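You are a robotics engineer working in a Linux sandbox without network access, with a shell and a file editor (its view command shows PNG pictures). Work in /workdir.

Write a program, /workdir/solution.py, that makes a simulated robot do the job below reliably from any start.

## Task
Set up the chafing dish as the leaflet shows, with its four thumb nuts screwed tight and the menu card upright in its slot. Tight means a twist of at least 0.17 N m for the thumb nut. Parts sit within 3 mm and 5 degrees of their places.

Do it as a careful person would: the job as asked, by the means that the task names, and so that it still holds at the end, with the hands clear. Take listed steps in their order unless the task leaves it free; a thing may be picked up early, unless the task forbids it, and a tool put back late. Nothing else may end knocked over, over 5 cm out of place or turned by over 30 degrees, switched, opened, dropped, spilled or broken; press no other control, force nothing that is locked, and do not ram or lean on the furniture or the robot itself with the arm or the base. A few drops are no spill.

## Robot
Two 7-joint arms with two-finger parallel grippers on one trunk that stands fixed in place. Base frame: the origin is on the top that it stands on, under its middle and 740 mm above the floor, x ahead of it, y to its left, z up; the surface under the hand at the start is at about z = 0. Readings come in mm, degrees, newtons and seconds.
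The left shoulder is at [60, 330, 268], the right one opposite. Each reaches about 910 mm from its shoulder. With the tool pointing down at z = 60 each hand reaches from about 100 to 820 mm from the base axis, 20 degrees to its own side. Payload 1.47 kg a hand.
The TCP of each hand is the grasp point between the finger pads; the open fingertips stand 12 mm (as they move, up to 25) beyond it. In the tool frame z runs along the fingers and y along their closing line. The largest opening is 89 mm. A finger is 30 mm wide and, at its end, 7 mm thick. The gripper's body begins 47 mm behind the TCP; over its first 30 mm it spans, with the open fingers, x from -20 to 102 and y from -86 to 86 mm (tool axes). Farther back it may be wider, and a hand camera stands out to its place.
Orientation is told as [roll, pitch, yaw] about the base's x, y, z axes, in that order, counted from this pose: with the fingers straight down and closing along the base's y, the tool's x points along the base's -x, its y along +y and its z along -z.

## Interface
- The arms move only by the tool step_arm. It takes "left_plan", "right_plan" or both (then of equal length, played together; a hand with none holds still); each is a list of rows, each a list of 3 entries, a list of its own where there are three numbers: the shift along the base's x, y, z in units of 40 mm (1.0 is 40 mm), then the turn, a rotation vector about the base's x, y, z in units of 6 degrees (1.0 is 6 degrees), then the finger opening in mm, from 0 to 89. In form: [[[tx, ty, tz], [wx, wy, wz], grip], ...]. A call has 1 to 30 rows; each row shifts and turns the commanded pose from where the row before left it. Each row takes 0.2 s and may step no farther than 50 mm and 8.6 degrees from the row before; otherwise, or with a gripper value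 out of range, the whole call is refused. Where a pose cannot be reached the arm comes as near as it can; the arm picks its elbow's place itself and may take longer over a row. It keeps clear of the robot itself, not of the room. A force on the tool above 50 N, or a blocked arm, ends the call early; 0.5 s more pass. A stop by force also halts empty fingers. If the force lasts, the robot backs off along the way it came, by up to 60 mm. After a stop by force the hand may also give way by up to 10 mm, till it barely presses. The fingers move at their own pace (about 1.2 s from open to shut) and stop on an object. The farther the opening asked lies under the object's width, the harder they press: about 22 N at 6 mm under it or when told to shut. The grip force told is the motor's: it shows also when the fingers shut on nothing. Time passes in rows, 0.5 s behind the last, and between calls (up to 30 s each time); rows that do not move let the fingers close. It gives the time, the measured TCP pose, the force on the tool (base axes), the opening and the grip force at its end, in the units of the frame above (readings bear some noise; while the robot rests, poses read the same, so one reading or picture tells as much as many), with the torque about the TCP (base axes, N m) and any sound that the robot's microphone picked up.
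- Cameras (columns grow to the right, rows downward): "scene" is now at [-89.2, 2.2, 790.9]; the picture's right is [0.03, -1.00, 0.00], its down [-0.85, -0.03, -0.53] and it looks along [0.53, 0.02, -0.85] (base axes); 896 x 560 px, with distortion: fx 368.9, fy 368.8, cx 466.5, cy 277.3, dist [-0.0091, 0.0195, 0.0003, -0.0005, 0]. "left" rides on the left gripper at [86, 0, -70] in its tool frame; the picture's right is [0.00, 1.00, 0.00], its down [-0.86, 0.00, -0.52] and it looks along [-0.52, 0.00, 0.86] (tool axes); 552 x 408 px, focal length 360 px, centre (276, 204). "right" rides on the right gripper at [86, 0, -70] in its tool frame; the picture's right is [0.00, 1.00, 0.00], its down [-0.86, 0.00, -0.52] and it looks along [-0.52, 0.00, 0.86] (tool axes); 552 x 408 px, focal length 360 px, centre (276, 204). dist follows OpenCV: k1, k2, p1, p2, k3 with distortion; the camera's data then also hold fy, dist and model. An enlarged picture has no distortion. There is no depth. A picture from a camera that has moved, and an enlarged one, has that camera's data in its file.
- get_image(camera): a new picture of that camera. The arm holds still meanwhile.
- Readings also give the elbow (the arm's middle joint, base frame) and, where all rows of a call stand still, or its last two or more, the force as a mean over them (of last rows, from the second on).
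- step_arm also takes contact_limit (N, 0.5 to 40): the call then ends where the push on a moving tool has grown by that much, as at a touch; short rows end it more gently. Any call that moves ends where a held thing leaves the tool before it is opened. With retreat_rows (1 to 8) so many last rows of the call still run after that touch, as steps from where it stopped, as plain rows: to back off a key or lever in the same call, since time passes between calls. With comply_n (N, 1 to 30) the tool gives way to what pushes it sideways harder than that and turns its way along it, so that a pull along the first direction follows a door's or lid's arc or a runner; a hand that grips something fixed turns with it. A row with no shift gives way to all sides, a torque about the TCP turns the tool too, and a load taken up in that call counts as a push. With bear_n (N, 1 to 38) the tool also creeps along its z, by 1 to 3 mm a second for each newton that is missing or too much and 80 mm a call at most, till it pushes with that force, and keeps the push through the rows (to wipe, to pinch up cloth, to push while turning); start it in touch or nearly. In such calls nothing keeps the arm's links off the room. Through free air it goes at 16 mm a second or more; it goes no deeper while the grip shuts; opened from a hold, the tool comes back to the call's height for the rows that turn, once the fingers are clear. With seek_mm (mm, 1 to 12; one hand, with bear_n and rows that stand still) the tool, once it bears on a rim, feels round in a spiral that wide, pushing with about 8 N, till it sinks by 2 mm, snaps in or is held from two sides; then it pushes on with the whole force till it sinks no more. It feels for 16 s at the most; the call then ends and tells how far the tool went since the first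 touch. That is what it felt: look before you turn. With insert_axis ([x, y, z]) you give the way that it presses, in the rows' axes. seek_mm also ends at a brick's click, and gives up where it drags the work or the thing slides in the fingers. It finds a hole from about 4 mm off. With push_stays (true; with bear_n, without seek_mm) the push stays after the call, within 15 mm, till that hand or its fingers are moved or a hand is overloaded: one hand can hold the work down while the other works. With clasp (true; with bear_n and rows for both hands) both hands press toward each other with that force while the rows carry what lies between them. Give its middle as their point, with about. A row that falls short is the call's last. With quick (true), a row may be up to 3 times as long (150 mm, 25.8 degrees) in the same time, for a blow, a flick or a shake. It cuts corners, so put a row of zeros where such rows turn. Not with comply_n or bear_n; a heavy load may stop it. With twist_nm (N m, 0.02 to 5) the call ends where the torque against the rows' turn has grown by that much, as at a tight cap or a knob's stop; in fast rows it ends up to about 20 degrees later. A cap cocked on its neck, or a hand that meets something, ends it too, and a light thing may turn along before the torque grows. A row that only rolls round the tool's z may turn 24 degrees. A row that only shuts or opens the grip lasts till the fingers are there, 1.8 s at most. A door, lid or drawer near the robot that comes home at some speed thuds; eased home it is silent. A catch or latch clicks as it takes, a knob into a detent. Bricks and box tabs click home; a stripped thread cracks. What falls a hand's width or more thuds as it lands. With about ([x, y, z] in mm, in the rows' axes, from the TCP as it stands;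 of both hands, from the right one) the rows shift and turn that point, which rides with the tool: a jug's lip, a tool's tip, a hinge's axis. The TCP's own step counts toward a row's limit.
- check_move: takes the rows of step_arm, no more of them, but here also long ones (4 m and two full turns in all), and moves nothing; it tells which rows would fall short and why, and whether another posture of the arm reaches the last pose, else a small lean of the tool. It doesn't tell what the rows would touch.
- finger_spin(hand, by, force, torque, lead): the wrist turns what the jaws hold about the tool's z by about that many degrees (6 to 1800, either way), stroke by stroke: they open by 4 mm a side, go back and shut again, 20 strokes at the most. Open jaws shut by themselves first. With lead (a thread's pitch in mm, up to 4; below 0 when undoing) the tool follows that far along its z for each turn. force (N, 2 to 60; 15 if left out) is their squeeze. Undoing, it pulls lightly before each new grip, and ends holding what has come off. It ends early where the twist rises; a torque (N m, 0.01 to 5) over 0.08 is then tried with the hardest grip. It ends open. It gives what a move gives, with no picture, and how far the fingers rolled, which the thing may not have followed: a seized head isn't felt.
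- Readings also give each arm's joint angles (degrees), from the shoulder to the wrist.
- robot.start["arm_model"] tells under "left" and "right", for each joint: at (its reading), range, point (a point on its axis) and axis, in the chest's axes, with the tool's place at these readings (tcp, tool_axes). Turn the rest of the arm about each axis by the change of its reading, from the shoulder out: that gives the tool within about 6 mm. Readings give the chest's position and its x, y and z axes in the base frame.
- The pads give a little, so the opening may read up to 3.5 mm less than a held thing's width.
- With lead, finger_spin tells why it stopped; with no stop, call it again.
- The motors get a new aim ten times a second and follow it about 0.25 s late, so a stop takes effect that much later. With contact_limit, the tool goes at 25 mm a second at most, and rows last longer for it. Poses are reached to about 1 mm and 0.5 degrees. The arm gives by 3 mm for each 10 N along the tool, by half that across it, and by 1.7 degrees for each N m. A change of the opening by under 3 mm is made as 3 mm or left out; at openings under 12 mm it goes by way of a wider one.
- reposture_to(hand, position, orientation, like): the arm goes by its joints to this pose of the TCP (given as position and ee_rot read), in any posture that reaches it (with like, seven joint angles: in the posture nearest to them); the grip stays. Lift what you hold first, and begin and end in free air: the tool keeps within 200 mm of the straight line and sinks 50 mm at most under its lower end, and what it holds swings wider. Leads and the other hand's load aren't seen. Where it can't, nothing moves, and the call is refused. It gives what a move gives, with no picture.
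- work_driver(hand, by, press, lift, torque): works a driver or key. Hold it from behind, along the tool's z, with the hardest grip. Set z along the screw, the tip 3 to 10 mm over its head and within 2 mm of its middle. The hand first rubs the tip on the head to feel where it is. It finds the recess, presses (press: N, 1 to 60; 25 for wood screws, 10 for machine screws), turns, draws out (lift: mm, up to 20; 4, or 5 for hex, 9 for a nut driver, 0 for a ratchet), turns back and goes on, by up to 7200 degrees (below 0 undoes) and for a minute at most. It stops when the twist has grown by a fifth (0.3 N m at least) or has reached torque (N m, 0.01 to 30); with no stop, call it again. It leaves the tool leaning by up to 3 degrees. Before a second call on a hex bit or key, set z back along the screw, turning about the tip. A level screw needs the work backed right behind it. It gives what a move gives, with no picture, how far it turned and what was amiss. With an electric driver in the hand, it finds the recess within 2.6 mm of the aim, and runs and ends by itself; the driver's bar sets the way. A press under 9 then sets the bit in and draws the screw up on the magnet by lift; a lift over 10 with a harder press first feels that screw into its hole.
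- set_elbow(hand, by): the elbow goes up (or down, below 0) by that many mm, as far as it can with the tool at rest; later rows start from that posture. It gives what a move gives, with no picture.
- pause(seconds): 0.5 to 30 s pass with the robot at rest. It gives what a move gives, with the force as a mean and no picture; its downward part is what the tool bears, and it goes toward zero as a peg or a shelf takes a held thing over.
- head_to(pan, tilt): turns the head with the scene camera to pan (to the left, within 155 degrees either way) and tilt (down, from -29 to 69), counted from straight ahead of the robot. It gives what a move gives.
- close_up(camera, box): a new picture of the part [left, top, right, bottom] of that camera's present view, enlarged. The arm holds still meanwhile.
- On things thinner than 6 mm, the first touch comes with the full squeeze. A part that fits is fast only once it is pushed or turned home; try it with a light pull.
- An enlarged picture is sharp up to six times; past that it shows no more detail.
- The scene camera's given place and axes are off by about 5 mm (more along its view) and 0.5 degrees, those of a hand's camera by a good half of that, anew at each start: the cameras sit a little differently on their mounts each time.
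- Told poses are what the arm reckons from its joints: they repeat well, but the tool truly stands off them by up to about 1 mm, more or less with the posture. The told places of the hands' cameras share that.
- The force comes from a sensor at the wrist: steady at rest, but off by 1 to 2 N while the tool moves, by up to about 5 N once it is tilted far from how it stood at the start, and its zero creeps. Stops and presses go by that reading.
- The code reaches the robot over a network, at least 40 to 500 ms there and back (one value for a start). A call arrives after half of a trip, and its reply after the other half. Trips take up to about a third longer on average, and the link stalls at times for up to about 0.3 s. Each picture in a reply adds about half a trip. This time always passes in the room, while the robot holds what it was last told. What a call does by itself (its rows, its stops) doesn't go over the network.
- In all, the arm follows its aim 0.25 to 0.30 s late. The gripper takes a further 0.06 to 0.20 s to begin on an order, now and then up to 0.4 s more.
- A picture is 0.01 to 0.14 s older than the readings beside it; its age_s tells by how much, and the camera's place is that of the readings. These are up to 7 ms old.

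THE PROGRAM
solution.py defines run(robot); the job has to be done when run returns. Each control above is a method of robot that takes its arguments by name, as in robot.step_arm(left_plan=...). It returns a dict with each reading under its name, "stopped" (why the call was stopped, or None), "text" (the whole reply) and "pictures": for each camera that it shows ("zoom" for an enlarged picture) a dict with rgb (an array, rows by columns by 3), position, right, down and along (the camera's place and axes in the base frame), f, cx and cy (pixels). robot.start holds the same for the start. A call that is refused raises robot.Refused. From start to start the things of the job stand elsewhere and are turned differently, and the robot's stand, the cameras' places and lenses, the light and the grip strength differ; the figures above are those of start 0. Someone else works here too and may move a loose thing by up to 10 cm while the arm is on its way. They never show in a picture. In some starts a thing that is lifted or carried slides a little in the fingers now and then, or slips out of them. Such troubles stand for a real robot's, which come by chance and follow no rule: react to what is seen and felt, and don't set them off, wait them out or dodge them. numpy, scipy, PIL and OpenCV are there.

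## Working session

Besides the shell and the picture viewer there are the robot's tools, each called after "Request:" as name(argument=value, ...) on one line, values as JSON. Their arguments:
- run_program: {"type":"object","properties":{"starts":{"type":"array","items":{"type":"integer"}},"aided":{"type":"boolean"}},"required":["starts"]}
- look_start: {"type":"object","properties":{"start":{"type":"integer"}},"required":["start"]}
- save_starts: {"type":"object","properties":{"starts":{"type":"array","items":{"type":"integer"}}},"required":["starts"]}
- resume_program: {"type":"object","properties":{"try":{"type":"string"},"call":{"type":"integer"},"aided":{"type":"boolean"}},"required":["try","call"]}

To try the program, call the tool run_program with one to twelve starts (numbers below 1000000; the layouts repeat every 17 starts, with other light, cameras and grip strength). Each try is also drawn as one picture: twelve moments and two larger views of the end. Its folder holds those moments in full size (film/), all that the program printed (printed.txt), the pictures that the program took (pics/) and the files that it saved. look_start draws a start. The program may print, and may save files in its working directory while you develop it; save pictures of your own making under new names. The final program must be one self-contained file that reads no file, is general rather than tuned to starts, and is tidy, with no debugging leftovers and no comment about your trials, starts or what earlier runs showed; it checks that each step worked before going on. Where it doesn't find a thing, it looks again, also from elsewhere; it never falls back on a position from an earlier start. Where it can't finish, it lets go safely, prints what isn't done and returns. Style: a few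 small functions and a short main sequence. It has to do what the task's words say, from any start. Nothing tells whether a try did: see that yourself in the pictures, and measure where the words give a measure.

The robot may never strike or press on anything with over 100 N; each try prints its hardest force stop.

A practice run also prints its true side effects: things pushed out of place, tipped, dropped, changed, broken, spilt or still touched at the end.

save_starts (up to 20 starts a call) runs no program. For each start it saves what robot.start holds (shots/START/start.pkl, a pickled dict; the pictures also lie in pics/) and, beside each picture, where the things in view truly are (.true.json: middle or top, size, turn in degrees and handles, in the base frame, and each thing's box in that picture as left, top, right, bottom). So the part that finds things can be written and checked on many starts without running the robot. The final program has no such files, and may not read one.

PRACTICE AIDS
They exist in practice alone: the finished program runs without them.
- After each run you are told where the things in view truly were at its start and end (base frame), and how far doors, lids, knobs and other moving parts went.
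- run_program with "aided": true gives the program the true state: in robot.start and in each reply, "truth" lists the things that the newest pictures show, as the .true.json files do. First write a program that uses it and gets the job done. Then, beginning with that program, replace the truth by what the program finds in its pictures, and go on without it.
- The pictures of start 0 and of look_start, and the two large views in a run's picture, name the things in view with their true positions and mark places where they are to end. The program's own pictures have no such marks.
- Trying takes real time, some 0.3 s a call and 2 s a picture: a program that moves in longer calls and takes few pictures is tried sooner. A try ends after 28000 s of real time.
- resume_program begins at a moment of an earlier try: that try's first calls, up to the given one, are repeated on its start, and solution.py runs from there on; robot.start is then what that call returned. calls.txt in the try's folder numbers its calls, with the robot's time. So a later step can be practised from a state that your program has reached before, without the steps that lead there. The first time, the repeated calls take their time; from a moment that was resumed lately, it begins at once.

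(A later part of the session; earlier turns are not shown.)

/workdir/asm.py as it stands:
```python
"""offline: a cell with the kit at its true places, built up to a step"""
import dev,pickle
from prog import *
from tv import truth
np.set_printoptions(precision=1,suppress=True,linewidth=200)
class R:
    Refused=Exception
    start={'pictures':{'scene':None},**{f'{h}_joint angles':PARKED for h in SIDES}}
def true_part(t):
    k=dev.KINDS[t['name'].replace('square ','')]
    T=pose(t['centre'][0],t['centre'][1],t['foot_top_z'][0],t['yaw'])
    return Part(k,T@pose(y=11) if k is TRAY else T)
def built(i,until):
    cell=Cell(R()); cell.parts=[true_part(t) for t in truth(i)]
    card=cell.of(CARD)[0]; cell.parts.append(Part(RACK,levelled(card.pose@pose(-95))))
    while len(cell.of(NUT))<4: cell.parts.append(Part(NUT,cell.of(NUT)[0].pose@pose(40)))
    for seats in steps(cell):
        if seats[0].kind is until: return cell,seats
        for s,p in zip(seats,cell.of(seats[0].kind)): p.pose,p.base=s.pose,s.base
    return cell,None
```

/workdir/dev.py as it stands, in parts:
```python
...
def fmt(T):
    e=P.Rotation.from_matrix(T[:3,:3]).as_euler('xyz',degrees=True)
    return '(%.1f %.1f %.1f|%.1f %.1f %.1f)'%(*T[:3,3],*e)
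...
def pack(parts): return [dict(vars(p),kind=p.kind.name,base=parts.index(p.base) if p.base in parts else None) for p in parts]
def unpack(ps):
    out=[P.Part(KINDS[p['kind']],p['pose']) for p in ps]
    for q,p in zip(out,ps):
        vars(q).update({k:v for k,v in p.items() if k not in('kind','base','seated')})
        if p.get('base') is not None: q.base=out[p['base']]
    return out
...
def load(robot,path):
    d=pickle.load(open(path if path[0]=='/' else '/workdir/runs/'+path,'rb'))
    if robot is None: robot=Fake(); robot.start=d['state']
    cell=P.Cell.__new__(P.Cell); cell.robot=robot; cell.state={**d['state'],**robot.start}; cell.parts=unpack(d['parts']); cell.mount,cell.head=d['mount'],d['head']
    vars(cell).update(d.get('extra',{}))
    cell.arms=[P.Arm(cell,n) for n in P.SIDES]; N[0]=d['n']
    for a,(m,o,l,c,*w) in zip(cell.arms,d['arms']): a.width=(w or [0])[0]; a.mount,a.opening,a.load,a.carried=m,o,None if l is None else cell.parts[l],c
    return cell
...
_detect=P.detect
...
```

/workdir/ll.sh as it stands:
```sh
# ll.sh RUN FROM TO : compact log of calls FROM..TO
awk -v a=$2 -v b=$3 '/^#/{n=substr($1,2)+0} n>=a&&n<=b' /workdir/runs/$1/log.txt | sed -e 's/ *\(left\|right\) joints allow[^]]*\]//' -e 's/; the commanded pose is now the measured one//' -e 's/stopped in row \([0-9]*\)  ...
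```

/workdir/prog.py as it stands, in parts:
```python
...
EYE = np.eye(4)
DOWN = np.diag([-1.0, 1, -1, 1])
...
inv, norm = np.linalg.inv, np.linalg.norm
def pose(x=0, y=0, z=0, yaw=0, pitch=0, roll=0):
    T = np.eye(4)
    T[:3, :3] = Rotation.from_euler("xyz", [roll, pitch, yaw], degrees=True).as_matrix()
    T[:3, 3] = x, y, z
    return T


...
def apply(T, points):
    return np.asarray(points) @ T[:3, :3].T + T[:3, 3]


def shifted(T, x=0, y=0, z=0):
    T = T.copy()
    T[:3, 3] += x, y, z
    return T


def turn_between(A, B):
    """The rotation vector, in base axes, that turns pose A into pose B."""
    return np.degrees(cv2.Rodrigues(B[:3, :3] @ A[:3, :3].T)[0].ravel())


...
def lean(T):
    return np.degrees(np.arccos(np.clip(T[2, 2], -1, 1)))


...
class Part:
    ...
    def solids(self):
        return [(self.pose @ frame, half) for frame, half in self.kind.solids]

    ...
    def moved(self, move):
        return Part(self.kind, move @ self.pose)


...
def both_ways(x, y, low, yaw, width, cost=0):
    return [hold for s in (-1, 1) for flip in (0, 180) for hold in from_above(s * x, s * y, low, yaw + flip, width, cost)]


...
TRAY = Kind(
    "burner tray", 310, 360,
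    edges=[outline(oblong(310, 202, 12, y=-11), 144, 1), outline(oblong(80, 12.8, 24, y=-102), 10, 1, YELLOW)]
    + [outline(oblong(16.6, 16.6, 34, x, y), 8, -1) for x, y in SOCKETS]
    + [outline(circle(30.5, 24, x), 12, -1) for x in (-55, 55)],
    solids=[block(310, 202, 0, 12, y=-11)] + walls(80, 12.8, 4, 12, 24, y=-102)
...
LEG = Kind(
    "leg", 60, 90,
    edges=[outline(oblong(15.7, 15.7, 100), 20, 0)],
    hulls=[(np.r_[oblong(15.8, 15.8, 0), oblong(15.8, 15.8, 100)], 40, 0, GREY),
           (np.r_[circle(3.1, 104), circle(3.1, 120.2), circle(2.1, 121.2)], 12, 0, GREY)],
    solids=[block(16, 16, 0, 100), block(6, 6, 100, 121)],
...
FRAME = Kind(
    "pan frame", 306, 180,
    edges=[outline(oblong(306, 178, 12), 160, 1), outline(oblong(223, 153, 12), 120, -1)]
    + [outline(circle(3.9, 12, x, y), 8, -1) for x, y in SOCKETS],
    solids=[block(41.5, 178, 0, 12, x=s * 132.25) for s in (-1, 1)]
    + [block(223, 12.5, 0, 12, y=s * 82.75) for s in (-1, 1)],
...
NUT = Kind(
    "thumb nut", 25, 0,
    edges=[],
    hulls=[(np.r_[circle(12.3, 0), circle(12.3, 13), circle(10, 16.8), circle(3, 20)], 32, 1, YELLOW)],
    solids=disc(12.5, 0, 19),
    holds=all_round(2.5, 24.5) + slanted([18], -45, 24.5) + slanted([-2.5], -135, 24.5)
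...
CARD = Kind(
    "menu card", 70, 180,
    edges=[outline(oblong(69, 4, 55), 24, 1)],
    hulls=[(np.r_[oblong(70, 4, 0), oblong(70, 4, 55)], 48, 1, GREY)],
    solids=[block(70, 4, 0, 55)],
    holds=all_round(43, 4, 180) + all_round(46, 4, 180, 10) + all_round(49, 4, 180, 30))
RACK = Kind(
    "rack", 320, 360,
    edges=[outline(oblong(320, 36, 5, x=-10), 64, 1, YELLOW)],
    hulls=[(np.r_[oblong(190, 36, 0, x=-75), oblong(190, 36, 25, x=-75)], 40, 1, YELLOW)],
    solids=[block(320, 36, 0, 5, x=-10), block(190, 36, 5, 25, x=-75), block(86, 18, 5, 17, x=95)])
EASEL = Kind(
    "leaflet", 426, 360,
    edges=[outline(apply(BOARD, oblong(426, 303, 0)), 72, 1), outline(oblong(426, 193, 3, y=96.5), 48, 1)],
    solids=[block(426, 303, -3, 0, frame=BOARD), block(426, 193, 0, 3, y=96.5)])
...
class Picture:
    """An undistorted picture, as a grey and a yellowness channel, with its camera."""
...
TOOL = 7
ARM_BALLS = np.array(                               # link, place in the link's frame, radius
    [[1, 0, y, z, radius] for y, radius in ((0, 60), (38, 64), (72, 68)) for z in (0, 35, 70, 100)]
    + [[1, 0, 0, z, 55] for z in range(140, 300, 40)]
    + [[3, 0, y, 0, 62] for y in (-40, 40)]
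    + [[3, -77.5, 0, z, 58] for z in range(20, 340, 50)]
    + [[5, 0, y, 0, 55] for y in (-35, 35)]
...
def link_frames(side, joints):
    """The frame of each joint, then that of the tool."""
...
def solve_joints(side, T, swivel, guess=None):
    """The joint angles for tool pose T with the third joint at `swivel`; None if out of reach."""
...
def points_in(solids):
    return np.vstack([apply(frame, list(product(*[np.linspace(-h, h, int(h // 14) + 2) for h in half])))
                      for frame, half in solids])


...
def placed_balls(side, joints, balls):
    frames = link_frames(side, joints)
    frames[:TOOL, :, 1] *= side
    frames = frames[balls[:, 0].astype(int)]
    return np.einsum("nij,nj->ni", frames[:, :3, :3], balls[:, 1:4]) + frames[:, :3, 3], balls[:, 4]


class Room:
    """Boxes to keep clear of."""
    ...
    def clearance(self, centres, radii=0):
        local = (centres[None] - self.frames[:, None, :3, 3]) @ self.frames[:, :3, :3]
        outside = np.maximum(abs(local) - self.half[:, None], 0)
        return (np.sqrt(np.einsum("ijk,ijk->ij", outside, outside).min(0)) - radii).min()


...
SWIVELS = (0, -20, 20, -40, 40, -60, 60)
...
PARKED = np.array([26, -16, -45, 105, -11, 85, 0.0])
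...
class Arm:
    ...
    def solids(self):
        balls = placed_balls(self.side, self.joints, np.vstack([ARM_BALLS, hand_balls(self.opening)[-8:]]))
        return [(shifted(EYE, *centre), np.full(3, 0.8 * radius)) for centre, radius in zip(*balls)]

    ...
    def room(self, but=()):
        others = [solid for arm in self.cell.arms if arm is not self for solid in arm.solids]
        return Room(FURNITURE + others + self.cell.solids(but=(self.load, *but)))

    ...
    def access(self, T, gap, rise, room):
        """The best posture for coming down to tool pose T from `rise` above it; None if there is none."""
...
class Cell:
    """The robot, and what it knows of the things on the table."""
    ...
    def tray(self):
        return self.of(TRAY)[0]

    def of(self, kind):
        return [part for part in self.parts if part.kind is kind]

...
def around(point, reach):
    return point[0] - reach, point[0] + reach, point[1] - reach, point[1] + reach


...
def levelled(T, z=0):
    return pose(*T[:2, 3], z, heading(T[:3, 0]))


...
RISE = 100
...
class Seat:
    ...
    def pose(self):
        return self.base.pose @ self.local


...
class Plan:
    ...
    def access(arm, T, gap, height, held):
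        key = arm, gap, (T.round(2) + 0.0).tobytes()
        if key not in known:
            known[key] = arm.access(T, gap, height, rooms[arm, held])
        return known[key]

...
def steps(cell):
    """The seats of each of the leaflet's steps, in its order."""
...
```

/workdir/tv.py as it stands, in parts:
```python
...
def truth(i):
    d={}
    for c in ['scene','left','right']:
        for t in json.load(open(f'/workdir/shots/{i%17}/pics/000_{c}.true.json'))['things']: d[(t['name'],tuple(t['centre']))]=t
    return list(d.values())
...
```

```bash
cd /workdir && export OMP_NUM_THREADS=1 && cat tv.py | head -30; python - <<'E'
from tv import truth
import dev
for i in range(17):
    t=truth(i); print(i,[(a['name'],a['centre'],a['yaw'],a.get('size')) for a in t if a['name'] in('leaflet',)],[(a['centre'],a['yaw']) for a in t if a['name'] in('pan frame','burner tray')])
for r in ('026_start18','026_start56','026_start57','026_start58'):
    c=dev.load(None,r+'/s/ready.pkl'); print(r,dev.fmt(c.of(dev.P.EASEL)[0].pose))
E
```

```text
import sys,time,pickle,json
from prog import *
def draw(im,pic,kind,T,col=(0,0,255),solids=(),s=1):
    for u,v in pic.edges(kind,T,solids)[1]*s:
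        if abs(u)<5000 and abs(v)<5000: cv2.circle(im,(int(u),int(v)),1,col,-1)
def truth(i):
    d={}
    for c in ['scene','left','right']:
        for t in json.load(open(f'/workdir/shots/{i%17}/pics/000_{c}.true.json'))['things']: d[(t['name'],tuple(t['centre']))]=t
    return list(d.values())
if __name__=='__main__':
  ims=[]
  for i in map(int,sys.argv[1:]):
    d=pickle.load(open(f'runs/008_start{i}/scene.pkl','rb'))[3]; pic=Picture(d); im=d['rgb'][:,:,::-1].copy(); tr=truth(i)
    for kind,n in {**KIT,EASEL:1}.items():
        t=time.time(); c=search(kind,pic,(50,1000,-550,650),count=n+3); t=time.time()-t
        F=[fit(kind,T,[pic],np.array([30,30,4,.5,.5,15]),reach=10) for T in c]; out=[]
        for f in F:
            ctr=apply(f.pose,[0,-11,0] if kind is TRAY else [0,0,0]); e=min([norm(ctr[:2]-a['centre'][:2]) for a in tr if a['name']==kind.name] or [-1])
            out.append(f'{f.quality:.2f}/{e:.0f}')
        for f in sorted(F,key=lambda f:-f.quality)[:n]: draw(im,pic,kind,f.pose)
        print(i,kind.name,f'{t:.1f}s',*out)
    ims.append(im)
  cv2.imwrite('v/a.png',np.vstack([np.hstack(ims[k:k+2]) for k in range(0,len(ims),2)]))
0 [] [([525.0, -119.0, 17.0], 138.0), ([891.0, -307.0, 6.0], 139.0)]
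1 [] [([567.0, 108.0, 17.0], 88.0), ([691.0, -251.0, 6.0], 90.0)]
2 [] [([522.0, -91.0, 17.0], 134.0), ([909.0, -268.0, 6.0], 134.0)]
3 [] [([524.0, -118.0, 17.0], 132.0), ([858.0, -268.0, 6.0], 139.0)]
4 [] [([556.0, -86.0, 17.0], 139.0), ([880.0, -277.0, 6.0], 135.0)]
5 [] [([543.0, 113.0, 17.0], 91.0), ([674.0, -273.0, 6.0], 93.0)]
6 [] [([539.0, -94.0, 17.0], 133.0), ([870.0, -260.0, 6.0], 133.0)]
7 [] [([531.0, -95.0, 17.0], 136.0), ([874.0, -317.0, 6.0], 137.0)]
8 [] [([566.0, -86.0, 17.0], 140.0), ([866.0, -264.0, 6.0], 138.0)]
9 [] [([528.0, -102.0, 17.0], 128.0), ([890.0, -272.0, 6.0], 138.0)]
10 [] [([573.0, -90.0, 17.0], 135.0), ([903.0, -290.0, 6.0], 136.0)]
11 [] [([539.0, -98.0, 17.0], 134.0), ([887.0, -310.0, 6.0], 131.0)]
12 [] [([530.0, -110.0, 17.0], 144.0), ([894.0, -260.0, 6.0], 133.0)]
13 [] [([551.0, 93.0, 17.0], 84.0), ([675.0, -245.0, 6.0], 90.0)]
14 [] [([537.0, -117.0, 17.0], 131.0), ([900.0, -285.0, 6.0], 135.0)]
15 [] [([545.0, -101.0, 17.0], 133.0), ([872.0, -249.0, 6.0], 136.0)]
16 [] [([549.0, -81.0, 17.0], 140.0), ([903.0, -270.0, 6.0], 133.0)]
026_start18 (308.5 13.1 0.0|-0.0 -0.0 77.1)
026_start56 (317.7 -24.1 -0.0|0.0 0.0 76.5)
026_start57 (388.7 -276.2 0.0|0.0 -0.0 132.4)
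026_start58 (394.6 -293.8 0.0|-0.0 -0.0 134.1)
```

```bash
cd /workdir && export OMP_NUM_THREADS=1 && cat > lay.py <<'E'
"""offline: every layout's parts at their true places, with the easel as seen"""
import dev,pickle,os
from prog import *
from tv import truth
from asm import R,true_part
def make(i):
    cell=Cell(R()); cell.parts=[true_part(t) for t in truth(i)]
    d=pickle.load(open(f'shots/{i}/start.pkl','rb'))['pictures']['scene']
    K=np.array([[d['f'],0,d['cx']],[0,d.get('fy',d['f']),d['cy']],[0,0,1]]); K2=K.copy(); K2[1,1]=d['f']
    d=dict(d,rgb=cv2.undistort(d['rgb'],K,np.array(d.get('dist',[0,0,0,0.])),None,K2))
    pic=Picture(d); dev.SAVE[0]=False
    T=dev._detect(cell,[Part(TRAY,EYE)],pic,around(cell.tray.pose[:3,3],60),but=cell.parts)
    off=(cell.tray.pose-T[0])[:3,3] if T else np.zeros(3)
    E=dev._detect(cell,[Part(EASEL,EYE)],pic,(100,700,-600,300),but=cell.parts)
    card=cell.of(CARD)[0]; cell.parts.append(Part(RACK,levelled(card.pose@pose(-95))))
    for p in cell.of(LEG)+[card]: p.base=cell.parts[-1]
    if E: cell.parts.append(Part(EASEL,shifted(E[0],*off)))
    print(i,off.round(),dev.fmt(cell.parts[-1].pose) if E else None,len(cell.of(NUT)),flush=True)
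    return dev.pack(cell.parts)
def load(i,until=None):
    cell=Cell(R()); cell.parts=dev.unpack(pickle.load(open('layouts.pkl','rb'))[i])
    for a in cell.arms:
        T=link_frames(a.side,PARKED)[TOOL]
        cell.state.update({f'{a.name}_position':T[:3,3],f'{a.name}_ee_rot':Rotation.from_matrix((T@DOWN)[:3,:3]).as_euler('xyz',degrees=True),f'{a.name}_finger_gap':88})
    cell.spots=[p.moved(EYE) for p in cell.parts if p.kind.holds and not p.base]
    return cell
def build(cell,until):
    for seats in steps(cell):
        if seats[0].kind is until: return seats
        for s,p in zip(seats,cell.of(seats[0].kind)): p.pose,p.base=s.pose,s.base
if __name__=='__main__':
    from multiprocessing import Pool
    pickle.dump(Pool(2).map(make,range(17)),open('layouts.pkl','wb'))
E
python lay.py
```

```text
0 [-4.  5.  0.] (419.4 -314.2 0.0|0.0 0.0 138.1) 2
3 [9. 4. 0.] (334.1 -216.4 0.0|0.0 0.0 137.4) 2
1 [ 8. -9.  0.] (303.6 -3.3 0.0|0.0 0.0 76.3) 2
4 [ 4. -3.  0.] (340.5 -223.3 0.0|0.0 0.0 128.1) 2
5 [-5.  3.  0.] None 2
2 [5. 3. 0.] None 2
6 [-2.  4.  0.] (382.9 -273.3 0.0|0.0 0.0 132.2) 2
9 [ 0. -2.  0.] (447.5 -322.0 0.0|0.0 0.0 140.2) 2
7 [-0. -1.  0.] (389.7 -290.9 0.0|0.0 0.0 133.8) 2
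10 [-10.   9.   0.] (405.1 -294.2 0.0|0.0 0.0 133.3) 2
8 [-3.  1.  0.] (407.9 -276.5 0.0|0.0 0.0 135.9) 2
11 [1. 5. 0.] (426.7 -333.5 0.0|0.0 0.0 135.5) 2
12 [ 5. -7.  0.] (428.2 -308.3 0.0|0.0 0.0 135.4) 2
15 [0. 0. 0.] (351.3 -148.5 0.0|0.0 0.0 -80.1) 3
13 [-13.  -5.   0.] (344.2 -24.0 0.0|0.0 0.0 94.0) 2
16 [ 1. -4.  0.] (362.3 -236.9 0.0|0.0 0.0 113.7) 2
14 [-3.  0.  0.] None 2
```

```bash
cd /workdir && export OMP_NUM_THREADS=1 && cat > fr.py <<'E'
import lay,dev,pickle,sys
from prog import *
L=pickle.load(open('layouts.pkl','rb'))
if not any(p['kind']=='leaflet' for p in L[5]):
    L[5].append(dict(kind='leaflet',pose=pose(317.7,-24.1,0,76.5),base=None,lost=False)); pickle.dump(L,open('layouts.pkl','wb'))
def free(arm,T,room):
    best=None
    for sw in SWIVELS:
        q=solve_joints(arm.side,T,sw)
        if q is not None:
            c=room.clearance(*placed_balls(arm.side,q,ARM_BALLS))
            if best is None or c>best[0]+5: best=c,sw
    return best
for i in range(17):
    cell=lay.load(i); seat=lay.build(cell,FRAME)[0]; fr=cell.of(FRAME)[0]; arm=cell.arms[1]; room=arm.room(but=[fr])
    out=[]
    for name,(x,y,yaw,w) in dict(end=(132.25,0,90,41.5),rail=(0,82.75,0,12.5)).items():
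        res=[]
        for h in both_ways(x,y,0.7,yaw,w):
            a=arm.access(fr.pose@h.grasp,w+14,RISE,room)
            if not a: continue
            for turn in (0,180):
                G=seat.pose@pose(yaw=turn); b=arm.access(G@h.grasp,w+8,81,room)
                if b: res.append((a.cost+b.cost+h.cost,round(abs(turn_between(fr.pose,G)[2])/180),lean(h.grasp@DOWN),free(arm,fr.pose@h.grasp,room),free(arm,G@h.grasp,room)))
        for flip in (0,1):
            r=min([r for r in res if r[1]==flip],default=None,key=lambda r:r[0])
            out.append(f"{name}{'*'*flip} "+(f"{r[0]:3.0f} t{r[2]:2.0f} {r[3][0]:3.0f}/{r[3][1]:3d} {r[4][0]:3.0f}/{r[4][1]:3d}" if r else '-'*23))
    print(f'{i:2d}',' | '.join(out))
E
python fr.py
```

```text
 0 end  79 t24  -1/  0  45/  0 | end*  88 t24  -1/  0  23/  0 | rail ----------------------- | rail* -----------------------
 1 end   8 t 0  35/ 60  45/  0 | end*  15 t 0  18/  0  45/  0 | rail   6 t 0  44/-40  45/  0 | rail*  32 t24  38/-20  28/  0
 2 end  31 t24  46/  0  45/  0 | end*  28 t24  46/  0  45/  0 | rail  35 t36  46/  0  45/  0 | rail*  35 t36  46/  0  45/  0
 3 end ----------------------- | end* ----------------------- | rail ----------------------- | rail* -----------------------
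 4 end  95 t24  -2/  0  45/  0 | end* ----------------------- | rail ----------------------- | rail* -----------------------
 5 end  15 t 0  18/ 60  45/  0 | end*  18 t 0  19/-20  45/  0 | rail  63 t12   4/  0  27/-20 | rail*  41 t 0   7/ 40  45/  0
 6 end 111 t24  -8/  0  45/  0 | end* 136 t24  -8/  0  12/-20 | rail ----------------------- | rail* -----------------------
 7 end ----------------------- | end* ----------------------- | rail ----------------------- | rail* -----------------------
 8 end ----------------------- | end* ----------------------- | rail ----------------------- | rail* -----------------------
 9 end  40 t24  15/  0  45/  0 | end*  41 t24  15/  0  42/  0 | rail  60 t36   5/  0  45/  0 | rail*  60 t36   5/  0  44/  0
10 end 136 t36  -3/-20  45/-60 | end* ----------------------- | rail ----------------------- | rail* -----------------------
11 end  71 t24   3/  0  45/  0 | end*  81 t24   3/  0  23/  0 | rail ----------------------- | rail* -----------------------
12 end  70 t36   7/  0  46/ 40 | end*  83 t24   1/  0  28/  0 | rail 115 t48  -5/  0  45/  0 | rail* 134 t36  -8/  0  27/  0
13 end   0 t 0  41/  0  45/  0 | end*   4 t 0  45/  0  45/  0 | rail   0 t 0  46/  0  45/  0 | rail*  13 t12  45/  0  45/  0
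14 end  28 t24  46/  0  45/  0 | end*  25 t24  46/  0  45/  0 | rail  31 t24  46/  0  45/  0 | rail*  31 t24  46/  0  45/  0
15 end ----------------------- | end*  33 t12  11/  0  45/  0 | rail ----------------------- | rail*  71 t24   2/  0  45/  0
16 end  44 t24  10/  0  45/  0 | end* ----------------------- | rail  62 t36   6/-20  45/  0 | rail*  75 t36   6/-20  40/-20
```

```bash
cd /workdir && export OMP_NUM_THREADS=1 && cat > fr2.py <<'E'
import lay,dev,pickle,sys
from prog import *
def free(arm,T,room):
    best=(-99,0)
    for sw in SWIVELS:
        q=solve_joints(arm.side,T,sw)
        if q is not None:
            c=room.clearance(*placed_balls(arm.side,q,ARM_BALLS))
            if c>best[0]+3: best=c,sw
    return best
for i in (0,3,4,6,7,8,9,10,11,12,16):
    cell=lay.load(i); seat=lay.build(cell,FRAME)[0]; fr=cell.of(FRAME)[0]; arm=cell.arms[1]; e=cell.of(EASEL)[0]; E=e.pose
    out=[]
    for dx,dy,dyaw in ((0,0,0),(-40,0,0),(0,-40,0),(-28,-28,0),(0,40,0),(-28,28,0),(-40,0,8),(-40,0,-8)):
        e.pose=E@pose(dx,dy+96)@pose(yaw=dyaw)@pose(y=-96); room=arm.room(but=[fr])
        r=[]
        for t in (0,12,24,36):
            r.append(max(free(arm,fr.pose@h.grasp,room)[0] for h in both_ways(132.25,0,0.7,90,41.5) if abs(lean(h.grasp@DOWN)-t)<1))
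        out.append('%3.0f/%3.0f'%(max(r[:2]),max(r)))
    print(f'{i:2d}',' | '.join(out))
E
python fr2.py
```

```text
 0 -12/  6 |   4/ 21 |   5/ 21 |   9/ 28 | -21/ -9 |  -8/  5 |   9/ 24 |  14/ 29
 3 -15/ -6 | -15/ -6 |  10/ 19 |   3/ 14 | -33/-27 | -29/-21 | -27/-17 |   1/ 13
 4 -13/  4 | -13/  4 |  11/ 23 |   3/ 19 | -30/-18 | -27/-15 | -25/-13 |  -2/ 18
 6 -16/  1 |  -6/ 11 |   6/ 18 |   3/ 18 | -31/-19 | -19/ -7 | -13/ -0 |   7/ 21
 7 -14/ -5 |  -2/ 11 |   3/ 18 |   7/ 20 | -27/-23 | -19/-10 | -11/ -2 |  10/ 23
 8  -2/ 12 |  12/ 22 |  18/ 29 |  22/ 32 | -19/ -9 |  -2/  8 |   2/ 13 |  26/ 36
 9   1/ 20 |  28/ 42 |  19/ 35 |  21/ 41 |   0/ 11 |  22/ 39 |  42/ 43 |  24/ 44
10 -31/ -3 | -18/  7 | -11/ 16 |  -4/ 20 | -36/-20 | -27/ -4 | -20/  2 |  -0/ 24
11 -11/  8 |   5/ 25 |   6/ 24 |  14/ 27 | -22/ -8 |  -0/ 16 |  19/ 34 |  16/ 32
12 -20/  7 |  -5/ 19 |   0/ 25 |   7/ 26 | -25/ -8 | -19/  7 |  -8/ 15 |   7/ 30
16 -99/ 17 | -99/ 17 | -99/ 42 | -99/ 32 | -99/ -5 | -99/ -0 | -99/  5 | -99/ 22
```

```bash
cd /workdir && export OMP_NUM_THREADS=1 && cat > fr3.py <<'E'
import lay,dev,pickle,sys,time
from prog import *
import prog as P
def free(arm,T,room):
    best=(-99,0)
    for sw in SWIVELS:
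        q=solve_joints(arm.side,T,sw)
        if q is not None:
            c=room.clearance(*placed_balls(arm.side,q,ARM_BALLS))
            if c>best[0]+3: best=c,sw
    return best
H=both_ways(132.25,0,0.7,90,41.5)
def one(i):
    cell=lay.load(i); seat=lay.build(cell,FRAME)[0]; fr=cell.of(FRAME)[0]; arm=cell.arms[1]; F=fr.pose
    room=arm.room(but=[fr]); things=Room(cell.solids(but=[fr])); sh=np.array([60,-330,0])
    near=lambda T:min(norm(apply(T,[s*132,0,0])-sh) for s in(-1,1))
    c=[]
    for dx,dy,dyaw in product(range(-80,1,10),range(-60,61,15),(-20,-10,0,10,20)):
        T=shifted(F@pose(yaw=dyaw),dx,dy)
        if things.clearance(points_in(Part(FRAME,T).solids))>4: c.append((near(T),dx,dy,dyaw,T))
    out=[]
    for name,cs in (('none',[(near(F),0,0,0,F)]),('shift',[a for a in c if a[3]==0]),('turn',c)):
        n,dx,dy,dyaw,T=min(cs,key=lambda a:a[0]); fr.pose=T
        r=[max(free(arm,T@h.grasp,room)[0] for h in H if abs(lean(h.grasp@DOWN)-t)<1) for t in (0,12,24,36,48)]
        out.append(f'{n:.0f} ({dx:3d},{dy:3d},{dyaw:3d}) '+' '.join('%3.0f'%a for a in r))
    return f'{i:2d} '+' | '.join(out)
from multiprocessing import Pool
for l in Pool(2).imap(one,(0,3,4,6,7,8,9,10,11,12,16)): print(l)
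E
python fr3.py
```

```text
 0 740 (  0,  0,  0) -99 -12   2   6   6 | 686 (-60, 30,  0)   1  10  14  19  11 | 675 (-60, 60, 10)   6  12  15  19  13
 3 714 (  0,  0,  0) -29 -15 -11  -6  -6 | 659 (-50,-30,  0) -10  -0   3   4   2 | 655 (-40,-15, 10)  -7  -1   2   0  -2
 4 741 (  0,  0,  0) -99 -13  -2   4   5 | 683 (-60,  0,  0)  -2  14  18  -3 -10 | 664 (-60,  0, 10)   7  16  18  13  15
 6 739 (  0,  0,  0) -99 -16  -3   1   1 | 706 (-30,-15,  0) -19  -1   5   8   7 | 706 (-30,-15,  0) -19  -1   5   8   7
 7 725 (  0,  0,  0) -99 -14  -7  -5  -5 | 651 (-80, 30,  0)   6  13  17   3  -3 | 651 (-80, 30,  0)   6  13  17   3  -3
 8 725 (  0,  0,  0) -99  -2   8  12  11 | 695 (-30,  0,  0)  -4  12  19  -3 -10 | 695 (-30,  0,  0)  -4  12  19  -3 -10
 9 746 (  0,  0,  0) -99   1  15  20  14 | 688 (-60,  0,  0)  14  22  18  22  13 | 683 (-50, 15, 10)  16  26  28  34  11
10 760 (  0,  0,  0) -99 -31 -10  -3  -2 | 694 (-70, 15,  0)  -4  11  18  -1 -10 | 694 (-70, 15,  0)  -4  11  18  -1 -10
11 750 (  0,  0,  0) -99 -11   3   8   6 | 687 (-70, 30,  0)   6  14  15  18  -5 | 664 (-60, 45, 20)  15  20  22  21  10
12 762 (  0,  0,  0) -99 -20   1   7  -5 | 691 (-70,-15,  0)   7  22  24   9 -12 | 676 (-60, 30, 20)  11  18  29  18   9
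16 769 (  0,  0,  0) -99 -99  15  17  -2 | 691 (-80,  0,  0)  22  25  26   2 -10 | 675 (-80, 15, 10)  15  28  20   5   1
```

```bash
cd /workdir && W=200 sh ll.sh 026_start56 456 466 | cut -c1-200 | grep -v "^#[0-9]* pic"; echo; grep -h "^   load" runs/026_*/log.txt | sed -e 's/  */ /g' -e 's/ load //' -e 's/(.*) d/d/' | cut -c1-140
```

```text
== PLAN menu card left 50 (2.0 -0.0 76.1|0.0 -12.0 180.0) [ 7. 46. 0. 58. 12. 74. 94.] 0.2
== PLAN menu card left 35 (2.0 -0.0 73.1|0.0 -12.0 180.0) [ 7. 47. 0. 58. 12. 74. 94.] 0.2
== PLAN menu card left 29 (3.9 0.0 71.5|0.0 24.0 0.0) [ 3. 46. 0. 62. 25. 72. -94.] 0.3
== PLAN menu card left 30 (3.9 0.0 71.5|0.0 24.0 0.0) [ 3. 46. 0. 62. 25. 72. -94.] 0.3
#457 rep left [3 46 0 62 25 72 -94]  -> t612.4 [731.5 201.2 176.9] [0.2 24.2 90.3] F [0.6 0.8 -0.5] gap 49.6 0.1
#458 l=1x[0 0 0 0 0 0] g70  -> t613.6 [731.4 200.8 176.4] [0.2 24.2 90.4] F [0.3 0.6 -0.3] gap 69.8 0.1
 fit menu card 1 OK q0.91 n71 (729.0 197.8 5.0|-0.0 -0.0 90.9) d [-2.04 0.48 -0. ] [ 0. -0. 0.61] err[ 0. 0.8 -0.5] yaw-0.1 tilt0
#460 l=4x[ -2.4 0.9 -77.9 0.2 -0.2 0.6] g18  -> t615.4 [728.5 201.7 99.1] [-0.2 23.7 90.7] F [-0.1 0.7 -0.5] gap 18.3 0.0
 fit menu card 1 OK q0.85 n58 (728.9 197.4 5.0|-0.0 -0.0 90.8) d [-0.12 -0.44 0. ] [-0. 0. -0.06] err[-0.1 0.4 -0.5] yaw-0.2 tilt0
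#462 l=2x[ 0.3 -0.4 -22.6 -0.3 0.2 0.1] g18 contact_limit=6  -> t617.2 [729.2 201.3 76.1] [-0.1 24.2 90.7] F [0.2 0.5 -0.4] gap 18.3 0.1
#463 l=1x[0 0 0 0 0 0] g0  -> t618.6 [728.9 201.3 75.8] [-0.2 24.2 90.7] F [0.2 0.7 0.1] gap 4.0 25.7
 fit menu card 1 OK q0.73 n71 (728.9 197.6 5.0|-0.0 -0.0 90.2) d [0.04 0.24 0. ] [ 0. -0.03 -0.63] err[-0.1 0.6 -0.5] yaw-0.8 tilt0
#465 l=3x[ 0. 0. 35. 0. 0. 0.] g0 contact_limit=30  -> t621.0 [728.9 201.2 111.7] [-0.2 24.1 90.7] F [0.2 0.6 -0.5] gap 4.0 25.4
== PRINT Trying again: the menu card can't be brought into its seat
#466 l=6x[0 0 0 0 0 0] g0  -> t622.8 [728.8 201.1 111.4] [-0.2 24.1 90.7] F [0.1 0.8 -0.3] gap 4.0 25.2

fuel can OK q0.79 n65 q0.34 n29 d [ 0. -0. 0.] [ 0. 0. -0.] err[ 0.3 0.6 -1. ] yaw-0.0 tilt0 vs0
fuel can OK q0.78 n65 q0.38 n29 d [-0. 0. 0.] [-0. -0. 0.] err[-0.1 0.7 -0.7] yaw0.0 tilt0 vs0
fuel can OK q0.74 n66 q0.76 n47 d [2.2 0.7 2.4] [ 0.5 -1.6 -0. ] err[0.7 0.2 0.7] yaw0.1 tilt0 vs2
fuel can OK q0.77 n66 q0.78 n47 d [-0. 0. 0.] [-0. 0. 0.] err[0.4 0.2 0.9] yaw0.1 tilt2 vs0
leg OK q0.95 n70 q0.49 n48 d [-0. -0. 0.] [-0. -0. -0.] err[ 0.3 -0.2 -0.1] yaw0.1 tilt0 vs0
leg OK q0.95 n70 q0.59 n48 d [-0. -0. 0.] [ 0.1 -0. -0. ] err[-0.3 -0.1 0. ] yaw0.4 tilt0 vs0
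leg OK q0.92 n70 q0.32 n15 d [ 0. -0. -0.] [ 0.1 0. -0. ] err[-0.7 0.2 -0.1] yaw0.2 tilt0 vs0
leg OK q0.95 n70 q0.32 n9 d [ 0. -0. -0.] [ 0. 0. -0.] err[-1.1 -0.6 -0. ] yaw0.2 tilt0 vs0
leg OK q0.90 n70 q0.51 n38 d [ 0. -0. -0.] [-0. 0. 0.] err[-0.3 0.7 -0.9] yaw0.3 tilt0 vs0
leg OK q0.88 n70 q0.46 n38 d [-0. 0. 0.] [-0. -0. -0.] err[-0.3 0.6 0.2] yaw0.3 tilt0 vs0
leg OK q0.85 n70 q0.38 n13 d [-0. 0. 0.] [-0.1 -0. 0. ] err[ 0.3 -1.1 -0.2] yaw0.4 tilt0 vs0
leg OK q0.93 n70 q0.32 n21 d [-0. -0. 0.] [ 0. -0. -0.] err[-0.3 -0.5 0. ] yaw0.0 tilt0 vs0
pan frame OK q0.71 n63 q0.84 n271 d [-0.4 -0.1 -2.8] [-1.4 0.1 0.2] err[-0. -0.9 1.9] yaw0.5 tilt2 vs2
pan frame OK q0.70 n63 q0.80 n268 d [-0.4 0.2 -0.2] [-0.1 -0. 0.1] err[-0.3 -0.5 2. ] yaw0.8 tilt1 vs0
water pan OK q0.85 n59 q0.94 n201 d [-0.4 -1.8 -1.2] [-1.4 0.1 -0. ] err[ 0.3 -0.9 1.8] yaw-0.4 tilt1 vs1
water pan OK q0.87 n59 q0.95 n202 d [0.4 0.4 0.2] [0.1 0. 0. ] err[ 0.8 -0.6 2.1] yaw-0.4 tilt0 vs0
food dish OK q0.77 n45 q0.66 n89 d [ 0. -1.8 0.7] [-1.8 0.8 0.5] err[ 0.1 -0.2 2.4] yaw-0.1 tilt3 vs2
food dish OK q0.84 n54 q0.82 n90 d [0.1 0.7 1. ] [ 0.6 -0.5 -0.5] err[-0.1 0.4 2.9] yaw-0.3 tilt1 vs1
food dish OK q0.58 n30 q0.79 n99 d [ 0.8 -1.4 1.6] [-1.3 0.1 0. ] err[ 0.1 -0.3 2.3] yaw-0.0 tilt2 vs1
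food dish OK q0.66 n40 q0.80 n102 d [-0.7 0.7 -0.1] [0.4 0.4 0.3] err[-1.1 -0.4 3.5] yaw0.3 tilt1 vs0
dish lid OK q0.69 n69 q0.79 n67 d [0.6 0.4 1.1] [ 0.3 -0.5 -0.2] err[ 0.4 -0.4 0. ] yaw-0.4 tilt0 vs1
dish lid OK q0.71 n69 q0.81 n67 d [ 0. 0. -0.] [-0. 0. -0.] err[-0.1 -0.5 0.9] yaw0.2 tilt1 vs0
dish lid OK q0.73 n75 q0.77 n58 d [-0.2 0.7 -0.1] [2.4 0.4 0. ] err[-0.2 0.2 0.4] yaw-0.0 tilt2 vs2
dish lid OK q0.87 n75 q0.79 n58 d [-0.1 0.5 0.1] [0.3 0.3 0.2] err[ 0.2 -0.2 0.3] yaw0.1 tilt1 vs1
dish lid OK q0.85 n68 q0.81 n65 d [0. 1.2 1.2] [-0.3 -0.2 -0. ] err[-0.1 0. -0. ] yaw-0.0 tilt0 vs0
dish lid OK q0.84 n70 q0.68 n65 d [ 0.1 -0.9 -1.3] [-0.1 0.1 0.1] err[-0.5 0.4 0.3] yaw0.5 tilt0 vs0
menu card OK q0.54 n72 q0.63 n32 d [-0.4 0.9 0.2] [ 0.2 0.1 -0.1] err[ 0.1 -0.2 -0.5] yaw-0.1 tilt17 vs17
menu card OK q0.85 n72 q0.00 n0 d [ 0.1 -1. 0.5] [-1.3 -0. -0.5] err[-0.5 -0.8 0.5] yaw-0.1 tilt17 vs17
fuel can OK q0.86 n62 q0.34 n41 d [-0.5 -0.3 -0.5] [-0. 0. 0.] err[ 0.5 0.4 -0.1] yaw0.4 tilt0 vs0
fuel can OK q0.82 n62 q0.45 n41 d [1.1 0.3 0.6] [-0.1 -0.5 -0. ] err[ 0.3 0.8 -0.4] yaw0.4 tilt0 vs0
fuel can OK q0.65 n62 q0.55 n41 d [-0. -0. -0.] [ 0. -0. -0.] err[ 0.9 0.2 -1. ] yaw0.5 tilt0 vs0
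fuel can OK q0.85 n62 q0.52 n41 d [-0.2 -0.1 1.1] [ 0.1 -0.2 -0. ] err[ 0.3 0.2 -0.3] yaw-0.0 tilt0 vs0
leg OK q0.92 n69 q0.07 n25 d [-0. -0. -0.] [ 0. -0. -0.] err[-1.5 0.5 -0.4] yaw0.0 tilt0 vs0
leg OK q0.89 n69 q0.12 n22 d [0. 0. 0.] [-0. 0. 0.] err[-1.6 -0.4 -0.4] yaw-0.6 tilt0 vs0
leg OK q0.94 n69 q0.04 n20 d [-0. -0. 0.] [ 0. -0.1 -0. ] err[-2. 0.1 -1. ] yaw-0.5 tilt0 vs0
leg OK q0.89 n70 q0.22 n15 d [-0. -0. 0.] [ 0. -0. -0.] err[-1.4 0. -0.5] yaw0.1 tilt0 vs0
leg OK q0.94 n69 q0.40 n52 d [-0. 0. -0.] [ 0. -0. -0.] err[-0.3 1.3 0.1] yaw0.4 tilt0 vs0
leg OK q0.93 n69 q0.65 n48 d [-0.1 0.4 -3.2] [-0.7 0.9 -0.1] err[ 0.7 1.7 -3.7] yaw0.3 tilt0 vs1
leg OK q0.80 n68 q0.64 n50 d [ 0.6 -0.3 -1.5] [-0.8 0.4 0.4] err[ 0. 1.2 -2. ] yaw-0.2 tilt0 vs1
leg OK q0.80 n71 q0.64 n50 d [-0. 0. -0.] [-0. -0. -0.] err[ 0.6 1.2 -2.4] yaw0.1 tilt1 vs0
pan frame OK q0.73 n61 q0.46 n80 d [ -5.4 -3.9 -25.7] [-7.8 12.7 -0.5] err[-1.8 -1.2 -1. ] yaw0.4 tilt18 vs15
pan frame OK q0.86 n83 q0.71 n165 d [-1.2 -2. -3.7] [-8.4 8. -0.6] err[ 0.6 1.2 -0.2] yaw0.6 tilt12 vs12
fuel can OK q0.80 n62 q0.51 n40 d [-0.1 -0.5 0.8] [ 0. 0.2 -0. ] err[-1.5 0.3 -0.4] yaw0.4 tilt0 vs0
fuel can OK q0.78 n62 q0.47 n39 d [ 0. 0. -0.] [-0. 0. -0.] err[-1.5 0. -0.5] yaw-0.2 tilt0 vs0
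fuel can OK q0.75 n66 q0.34 n37 d [0. 0. 0.] [-0. -0. -0.] err[-1.4 -0.1 -1.1] yaw-0.4 tilt0 vs0
fuel can OK q0.90 n66 q0.44 n36 d [-0. 0. 0.] [-0. -0. -0.] err[-0.6 0.8 -0.9] yaw-0.2 tilt0 vs0
leg OK q0.91 n71 q0.17 n26 d [0. 0. 0.] [-0. 0. 0.] err[-1.3 -0.5 0.3] yaw0.4 tilt0 vs0
leg OK q0.93 n70 q0.08 n23 d [ 0. 0. -0.] [-0. 0. -0.] err[-1.2 0.4 -0. ] yaw0.5 tilt0 vs0
leg OK q0.95 n70 q0.17 n21 d [-0. -0. -0.] [ 0. -0. -0.] err[-1.7 0.7 0.1] yaw0.5 tilt0 vs0
leg OK q0.95 n70 q0.35 n17 d [ 0. 0. -0.] [-0. 0. 0.] err[-1.2 0.3 0.4] yaw0.5 tilt0 vs0
leg OK q0.96 n65 q0.44 n31 d [ 0. 0. -0.] [-0. 0. -0.] err[-1.4 0.7 0.2] yaw0.3 tilt0 vs0
leg OK q0.90 n65 q0.64 n30 d [-0. -0. -0.] [ 0. -0. -0.] err[-1.1 0.5 -0.5] yaw-0.2 tilt0 vs0
leg OK q0.91 n71 q0.66 n55 d [-0. 0. -0.] [-0. -0. -0.] err[1.2 1.2 0.5] yaw-0.8 tilt0 vs0
leg OK q0.96 n70 q0.63 n56 d [-0. 0. -0.] [-0. -0.1 -0. ] err[ 0.7 1.5 -0.1] yaw-0.7 tilt0 vs0
```

```bash
cd /workdir && W=200 sh ll.sh 026_start56 496 525 | cut -c1-210 | grep -v "^#[0-9]* pic"; echo;  W=200 sh ll.sh 026_start56 383 392 | cut -c1-210 | grep -v "^#[0-9]* pic"; grep -E "fit (food dish|dish lid|water pan)" runs/026_start56/log.txt | grep -E " (8[0-9]|1[34][0-9])\.[0-9]\|" | cut -c1-170
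```

```text
#496 rep left [13 46 0 42 16 106 105]  -> t671.7 [629.8 126.0 279.1] [-17.0 -11.7 -89.2] F [-0.2 0.9 -0.6] gap 4.0 25.9
#497 rep left [13 58 0 42 16 94 105]  -> t672.9 [672.4 118.3 150.8] [-17.2 -11.3 -85.9] F [0.0 0.6 -0.7] gap 4.0 25.6
 fit burner tray 13 OK q0.72 n132 (532.6 112.7 0.0|-0.0 0.0 91.2) d [ 0.13 -1.04 0. ] [ 0. -0. 0.32] err[ 0.6 -0. 0. ] yaw0.2 tilt0
 load menu card OK q0.54 n72 q0.63 n32 (650.9 116.8 81.2|-17.2 0.3 -89.1) d [-0.4 0.9 0.2] [ 0.2 0.1 -0.1] err[ 0.1 -0.2 -0.5] yaw-0.1 tilt17 vs17
#501 l=3x[-17.9 -1.4 -38.4 -0.3 -0.2 0.4] g0 contact_limit=8  -> t676.1 [654.3 116.7 113.4] [-16.7 -11.9 -85.5] F [-0.1 0.3 -0.2] gap 4.0 25.7
 fit burner tray 13 OK q0.68 n69 (532.4 112.3 0.0|-0.0 0.0 91.3) d [-0.19 -0.41 0. ] [-0. -0. 0.07] err[ 0.4 -0.4 0. ] yaw0.3 tilt0
 load menu card OK q0.85 n72 q0.00 n0 (633.6 113.4 44.1|-16.7 -1.6 -89.1) d [ 0.1 -1. 0.5] [-1.3 -0. -0.5] err[-0.5 -0.8 0.5] yaw-0.1 tilt17 vs17
#505 l=1x[ -0. -0.5 -14.5 1.6 0.4 0.5] g0 contact_limit=8  -> t678.0 [654.3 116.1 98.7] [-17.2 -10.2 -85.4] F [0.2 1.0 -0.2] gap 4.0 25.3
#506 l=5x[ 0. 0. -12.2 0. 0. 0. ] g0 contact_limit=3  -> t679.7 [654.8 115.7 92.8] [-17.2 -10.2 -85.4] F [-0.2 0.6 -0.3] gap 4.0 25.2 STOP5 touch; the commanded pose now lies on the row's line as far 
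#507 l=4x[2. 0. 0. 0. 0. 0.] g0 bear_n=3 insert_axis=[0 0 -1]  -> t681.1 [655.6 115.6 89.3] [-17.5 -10.4 -85.4] F [-2.1 1.0 3.6] gap 4.0 25.2
#508 l=1x[0 0 0 0 0 0] g13  -> t682.8 [655.5 115.8 89.2] [-17.5 -10.5 -85.4] F [0.0 1.0 -0.6] gap 12.7 0.2
#509 l=4x[ 7.4 0.2 23.9 0. 0. 0. ] g13  -> t684.2 [663.3 116.3 110.8] [-17.0 -10.1 -85.0] F [-0.2 0.6 -0.5] gap 12.7 0.0
#510 l=4x[21.6 0.7 71.8 0. 0. 0. ] g50  -> t685.7 [678.7 117.1 164.7] [-16.9 -10.1 -85.3] F [-0.2 0.7 -0.3] gap 49.9 0.0 left hand out of reach approached as far as the arm can: row 4 (row 4: the arm 
#511 rep left [19 40 0 73 0 66 21]  -> t688.2 [673.5 115.7 144.4] [0.1 -0.1 -178.8] F [-0.3 0.7 0.0] gap 49.9 0.0
#512 l=1x[0 0 0 0 0 0] g20  -> t689.7 [673.8 115.8 145.0] [0.1 -0.1 -178.7] F [-0.3 0.8 0.0] gap 20.1 0.1
 fit burner tray 13 OK q0.77 n130 (532.5 112.1 0.0|-0.0 0.0 91.2) d [ 0.11 -0.28 -0. ] [-0. 0. -0.07] err[ 0.5 -0.7 0. ] yaw0.2 tilt0
#514 l=4x[ 0.2 -0.7 -60. 0.1 -0.1 -0.1] g20 contact_limit=4  -> t693.0 [673.8 115.4 84.9] [0.1 -0.1 -178.7] F [-0.3 0.9 0.0] gap 20.1 0.1
#515 l=15x[-21. -0.5 -0. 0. 0. 0. ] g20 contact_limit=3  -> t696.6 [652.8 115.2 84.5] [0.1 -0.1 -178.8] F [0.1 0.7 0.1] gap 20.1 0.0
#516 l=1x[5. 0.1 0. 0. 0. 0. ] g20  -> t697.5 [657.7 115.2 85.1] [0.1 -0.1 -178.7] F [0.4 0.8 0.2] gap 20.1 0.0
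#517 l=2x[ 0. 0. 25. 0. 0. 0.] g20  -> t698.5 [658.0 115.0 109.7] [0.1 -0.1 -178.7] F [-0.2 0.9 -1.1] gap 20.1 0.0
#518 l=1x[-18. -0.4 -0. 0. 0. 0. ] g20  -> t699.3 [640.0 114.1 110.2] [0.1 0.0 -178.8] F [0.2 1.1 -0.2] gap 20.1 0.1
#519 l=11x[ 0. 0. -22. 0. 0. 0.] g20 contact_limit=4  -> t702.3 [640.6 114.5 92.2] [0.1 -0.1 -178.7] F [0.1 1.2 -0.2] gap 20.1 0.1 STOP11 touch; the commanded pose now lies on the row's line as far al
#520 l=1x[0 0 0 0 0 0] g29  -> t703.5 [639.4 114.7 92.2] [0.1 -0.1 -178.7] F [0.0 0.8 -0.1] gap 28.8 0.0
#521 l=4x[-0. 0. 25. 0. 0. 0.] g29  -> t705.0 [640.3 114.5 117.2] [0.1 -0.1 -178.7] F [0.0 0.3 -0.2] gap 28.8 0.0
#522 l=4x[-0. 0.1 75. 0. 0. 0. ] g50  -> t706.4 [639.6 114.9 191.8] [0.1 -0.1 -178.7] F [0.1 0.6 -0.6] gap 49.9 0.1
 fit burner tray 13 OK q0.72 n313 (532.4 112.4 0.0|-0.0 0.0 91.2) d [-0.12 0.37 0. ] [-0. -0. -0.02] err[ 0.4 -0.3 0. ] yaw0.2 tilt0
 fit menu card 1 OK q0.95 n56 (634.1 115.0 12.0|-0.0 -0.0 91.2) d [-0.26 0.38 0.04] [ 0.01 -0. 0.03] err[ 0.1 -0. -0.5] yaw0.2 tilt0
== DONE menu card call 524 t 706.4
#525 rep left [26 -16 -45 105 -11 85 0]  -> t708.9 [441.1 524.1 370.4] [0.4 1.8 -162.5] F [-0.1 0.5 -0.3] gap 49.9 0.1

 load dish lid OK q0.71 n69 q0.81 n67 (532.9 168.5 166.4|-0.0 -0.1 -88.8) d [ 0. 0. -0.] [-0. 0. -0.] err[-0.1 -0.5 0.9] yaw0.2 tilt1 vs0
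#385 l=1x[ 0.5 -0.3 -13.4 0.1 -0. 0. ] g0 contact_limit=8  -> t519.3 [533.4 168.5 189.9] [0.4 -0.6 -163.5] F [0.1 0.6 -1.6] gap 23.6 27.6
#386 l=6x[ 0. 0. -17.1 0. 0. 0. ] g0 contact_limit=6  -> t521.1 [534.1 168.3 180.0] [0.3 -0.6 -163.4] F [-0.5 0.3 0.4] gap 23.6 27.9 STOP6 touch; the commanded pose now lies on the row's line as far a
#387 l=1x[0 0 0 0 0 0] g33  -> t522.1 [534.1 168.3 179.9] [0.3 -0.6 -163.4] F [0.3 0.7 -0.3] gap 32.5 0.1
#388 l=4x[-0. 0.1 25. 0. 0. 0. ] g33  -> t523.6 [533.6 168.4 204.8] [0.3 -0.5 -163.5] F [0.2 0.0 -0.5] gap 32.5 0.1
#389 l=4x[-0.1 0.4 75. 0. 0. 0. ] g50  -> t525.2 [533.5 168.7 280.0] [0.3 -0.5 -163.4] F [0.0 0.4 -0.8] gap 49.6 0.1
 fit burner tray 11 OK q0.57 n362 (532.4 112.0 0.0|-0.0 -0.0 91.1) d [ 0.19 -1.84 0. ] [ 0. -0. -0.31] err[ 0.4 -0.8 0. ] yaw0.1 tilt0
 fit dish lid 1 OK q0.66 n183 (534.7 167.8 141.6|0.1 -0.0 -89.0) d [ 0.49 -0.13 1.6 ] [-0.04 -0.12 -0.34] err[ 0.7 -0.2 0.1] yaw-0.0 tilt0
== PRINT Trying again: the dish lid is not where it should be
#392 rep left [26 -16 -45 105 -11 85 0]  -> t527.6 [440.7 523.3 369.9] [0.5 1.5 -163.0] F [0.4 0.4 -0.5] gap 49.6 0.0
   fit water pan 1 OK q0.90 n348 (535.2 114.2 82.3|-0.3 -0.1 90.6) d [1.16 1.31 1.27] [ 0.07 -0.26 -0.02] err[1.  0.2 1.3] yaw-0.4 tilt0 0.0s
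   fit food dish 1 OK q0.74 n230 (533.3 167.4 85.0|-0.1 -0.0 -89.1) d [0.32 0.51 0.97] [-0.01  0.14  0.24] err[ 0.4  0.4 -0. ] yaw-0.1 tilt0 0.1s
   fit food dish 1 OK q0.75 n177 (537.0 61.1 85.2|0.3 0.2 90.8) d [2.02 0.18 1.18] [-0.18  0.28  0.01] err[1.1 0.2 0.2] yaw-0.2 tilt0 0.0s
   fit dish lid 1 OK q0.66 n183 (534.7 167.8 141.6|0.1 -0.0 -89.0) d [ 0.49 -0.13  1.6 ] [-0.04 -0.12 -0.34] err[ 0.7 -0.2  0.1] yaw-0.0 tilt0 0.0s
   fit dish lid 1 OK q0.74 n90 (534.2 168.7 142.7|0.4 -1.3 -88.6) d [-0.27  1.43 -0.  ] [ 0.   -0.    0.09] err[0.1 1.1 1.2] yaw0.4 tilt0 0.1s
   fit dish lid 1 OK q0.70 n80 (534.1 167.2 142.7|0.4 -1.3 -88.5) d [-0.14 -1.55 -0.  ] [-0.   -0.    0.13] err[-0.1 -0.5  1.2] yaw0.5 tilt0 0.1s
   fit dish lid 1 OK q0.84 n74 (534.0 167.1 142.8|0.5 -1.3 -88.5) d [-0.04 -0.04  0.08] [ 0.05 -0.08 -0.04] err[-0.1 -0.5  1.3] yaw0.5 tilt0 0.0s
   fit dish lid 1 OK q0.74 n180 (534.6 168.2 141.0|-0.0 -0.1 -88.7) d [0.61 0.79 1.05] [-0.14  0.02  0.23] err[ 0.6  0.2 -0.5] yaw0.3 tilt0 0.0s
   fit dish lid 1 OK q0.75 n184 (538.5 60.8 140.8|0.1 -0.0 91.1) d [ 1.25 -0.37  0.79] [0.04 0.05 0.05] err[ 0.5 -0.3 -0.7] yaw0.1 tilt0 0.0s
```

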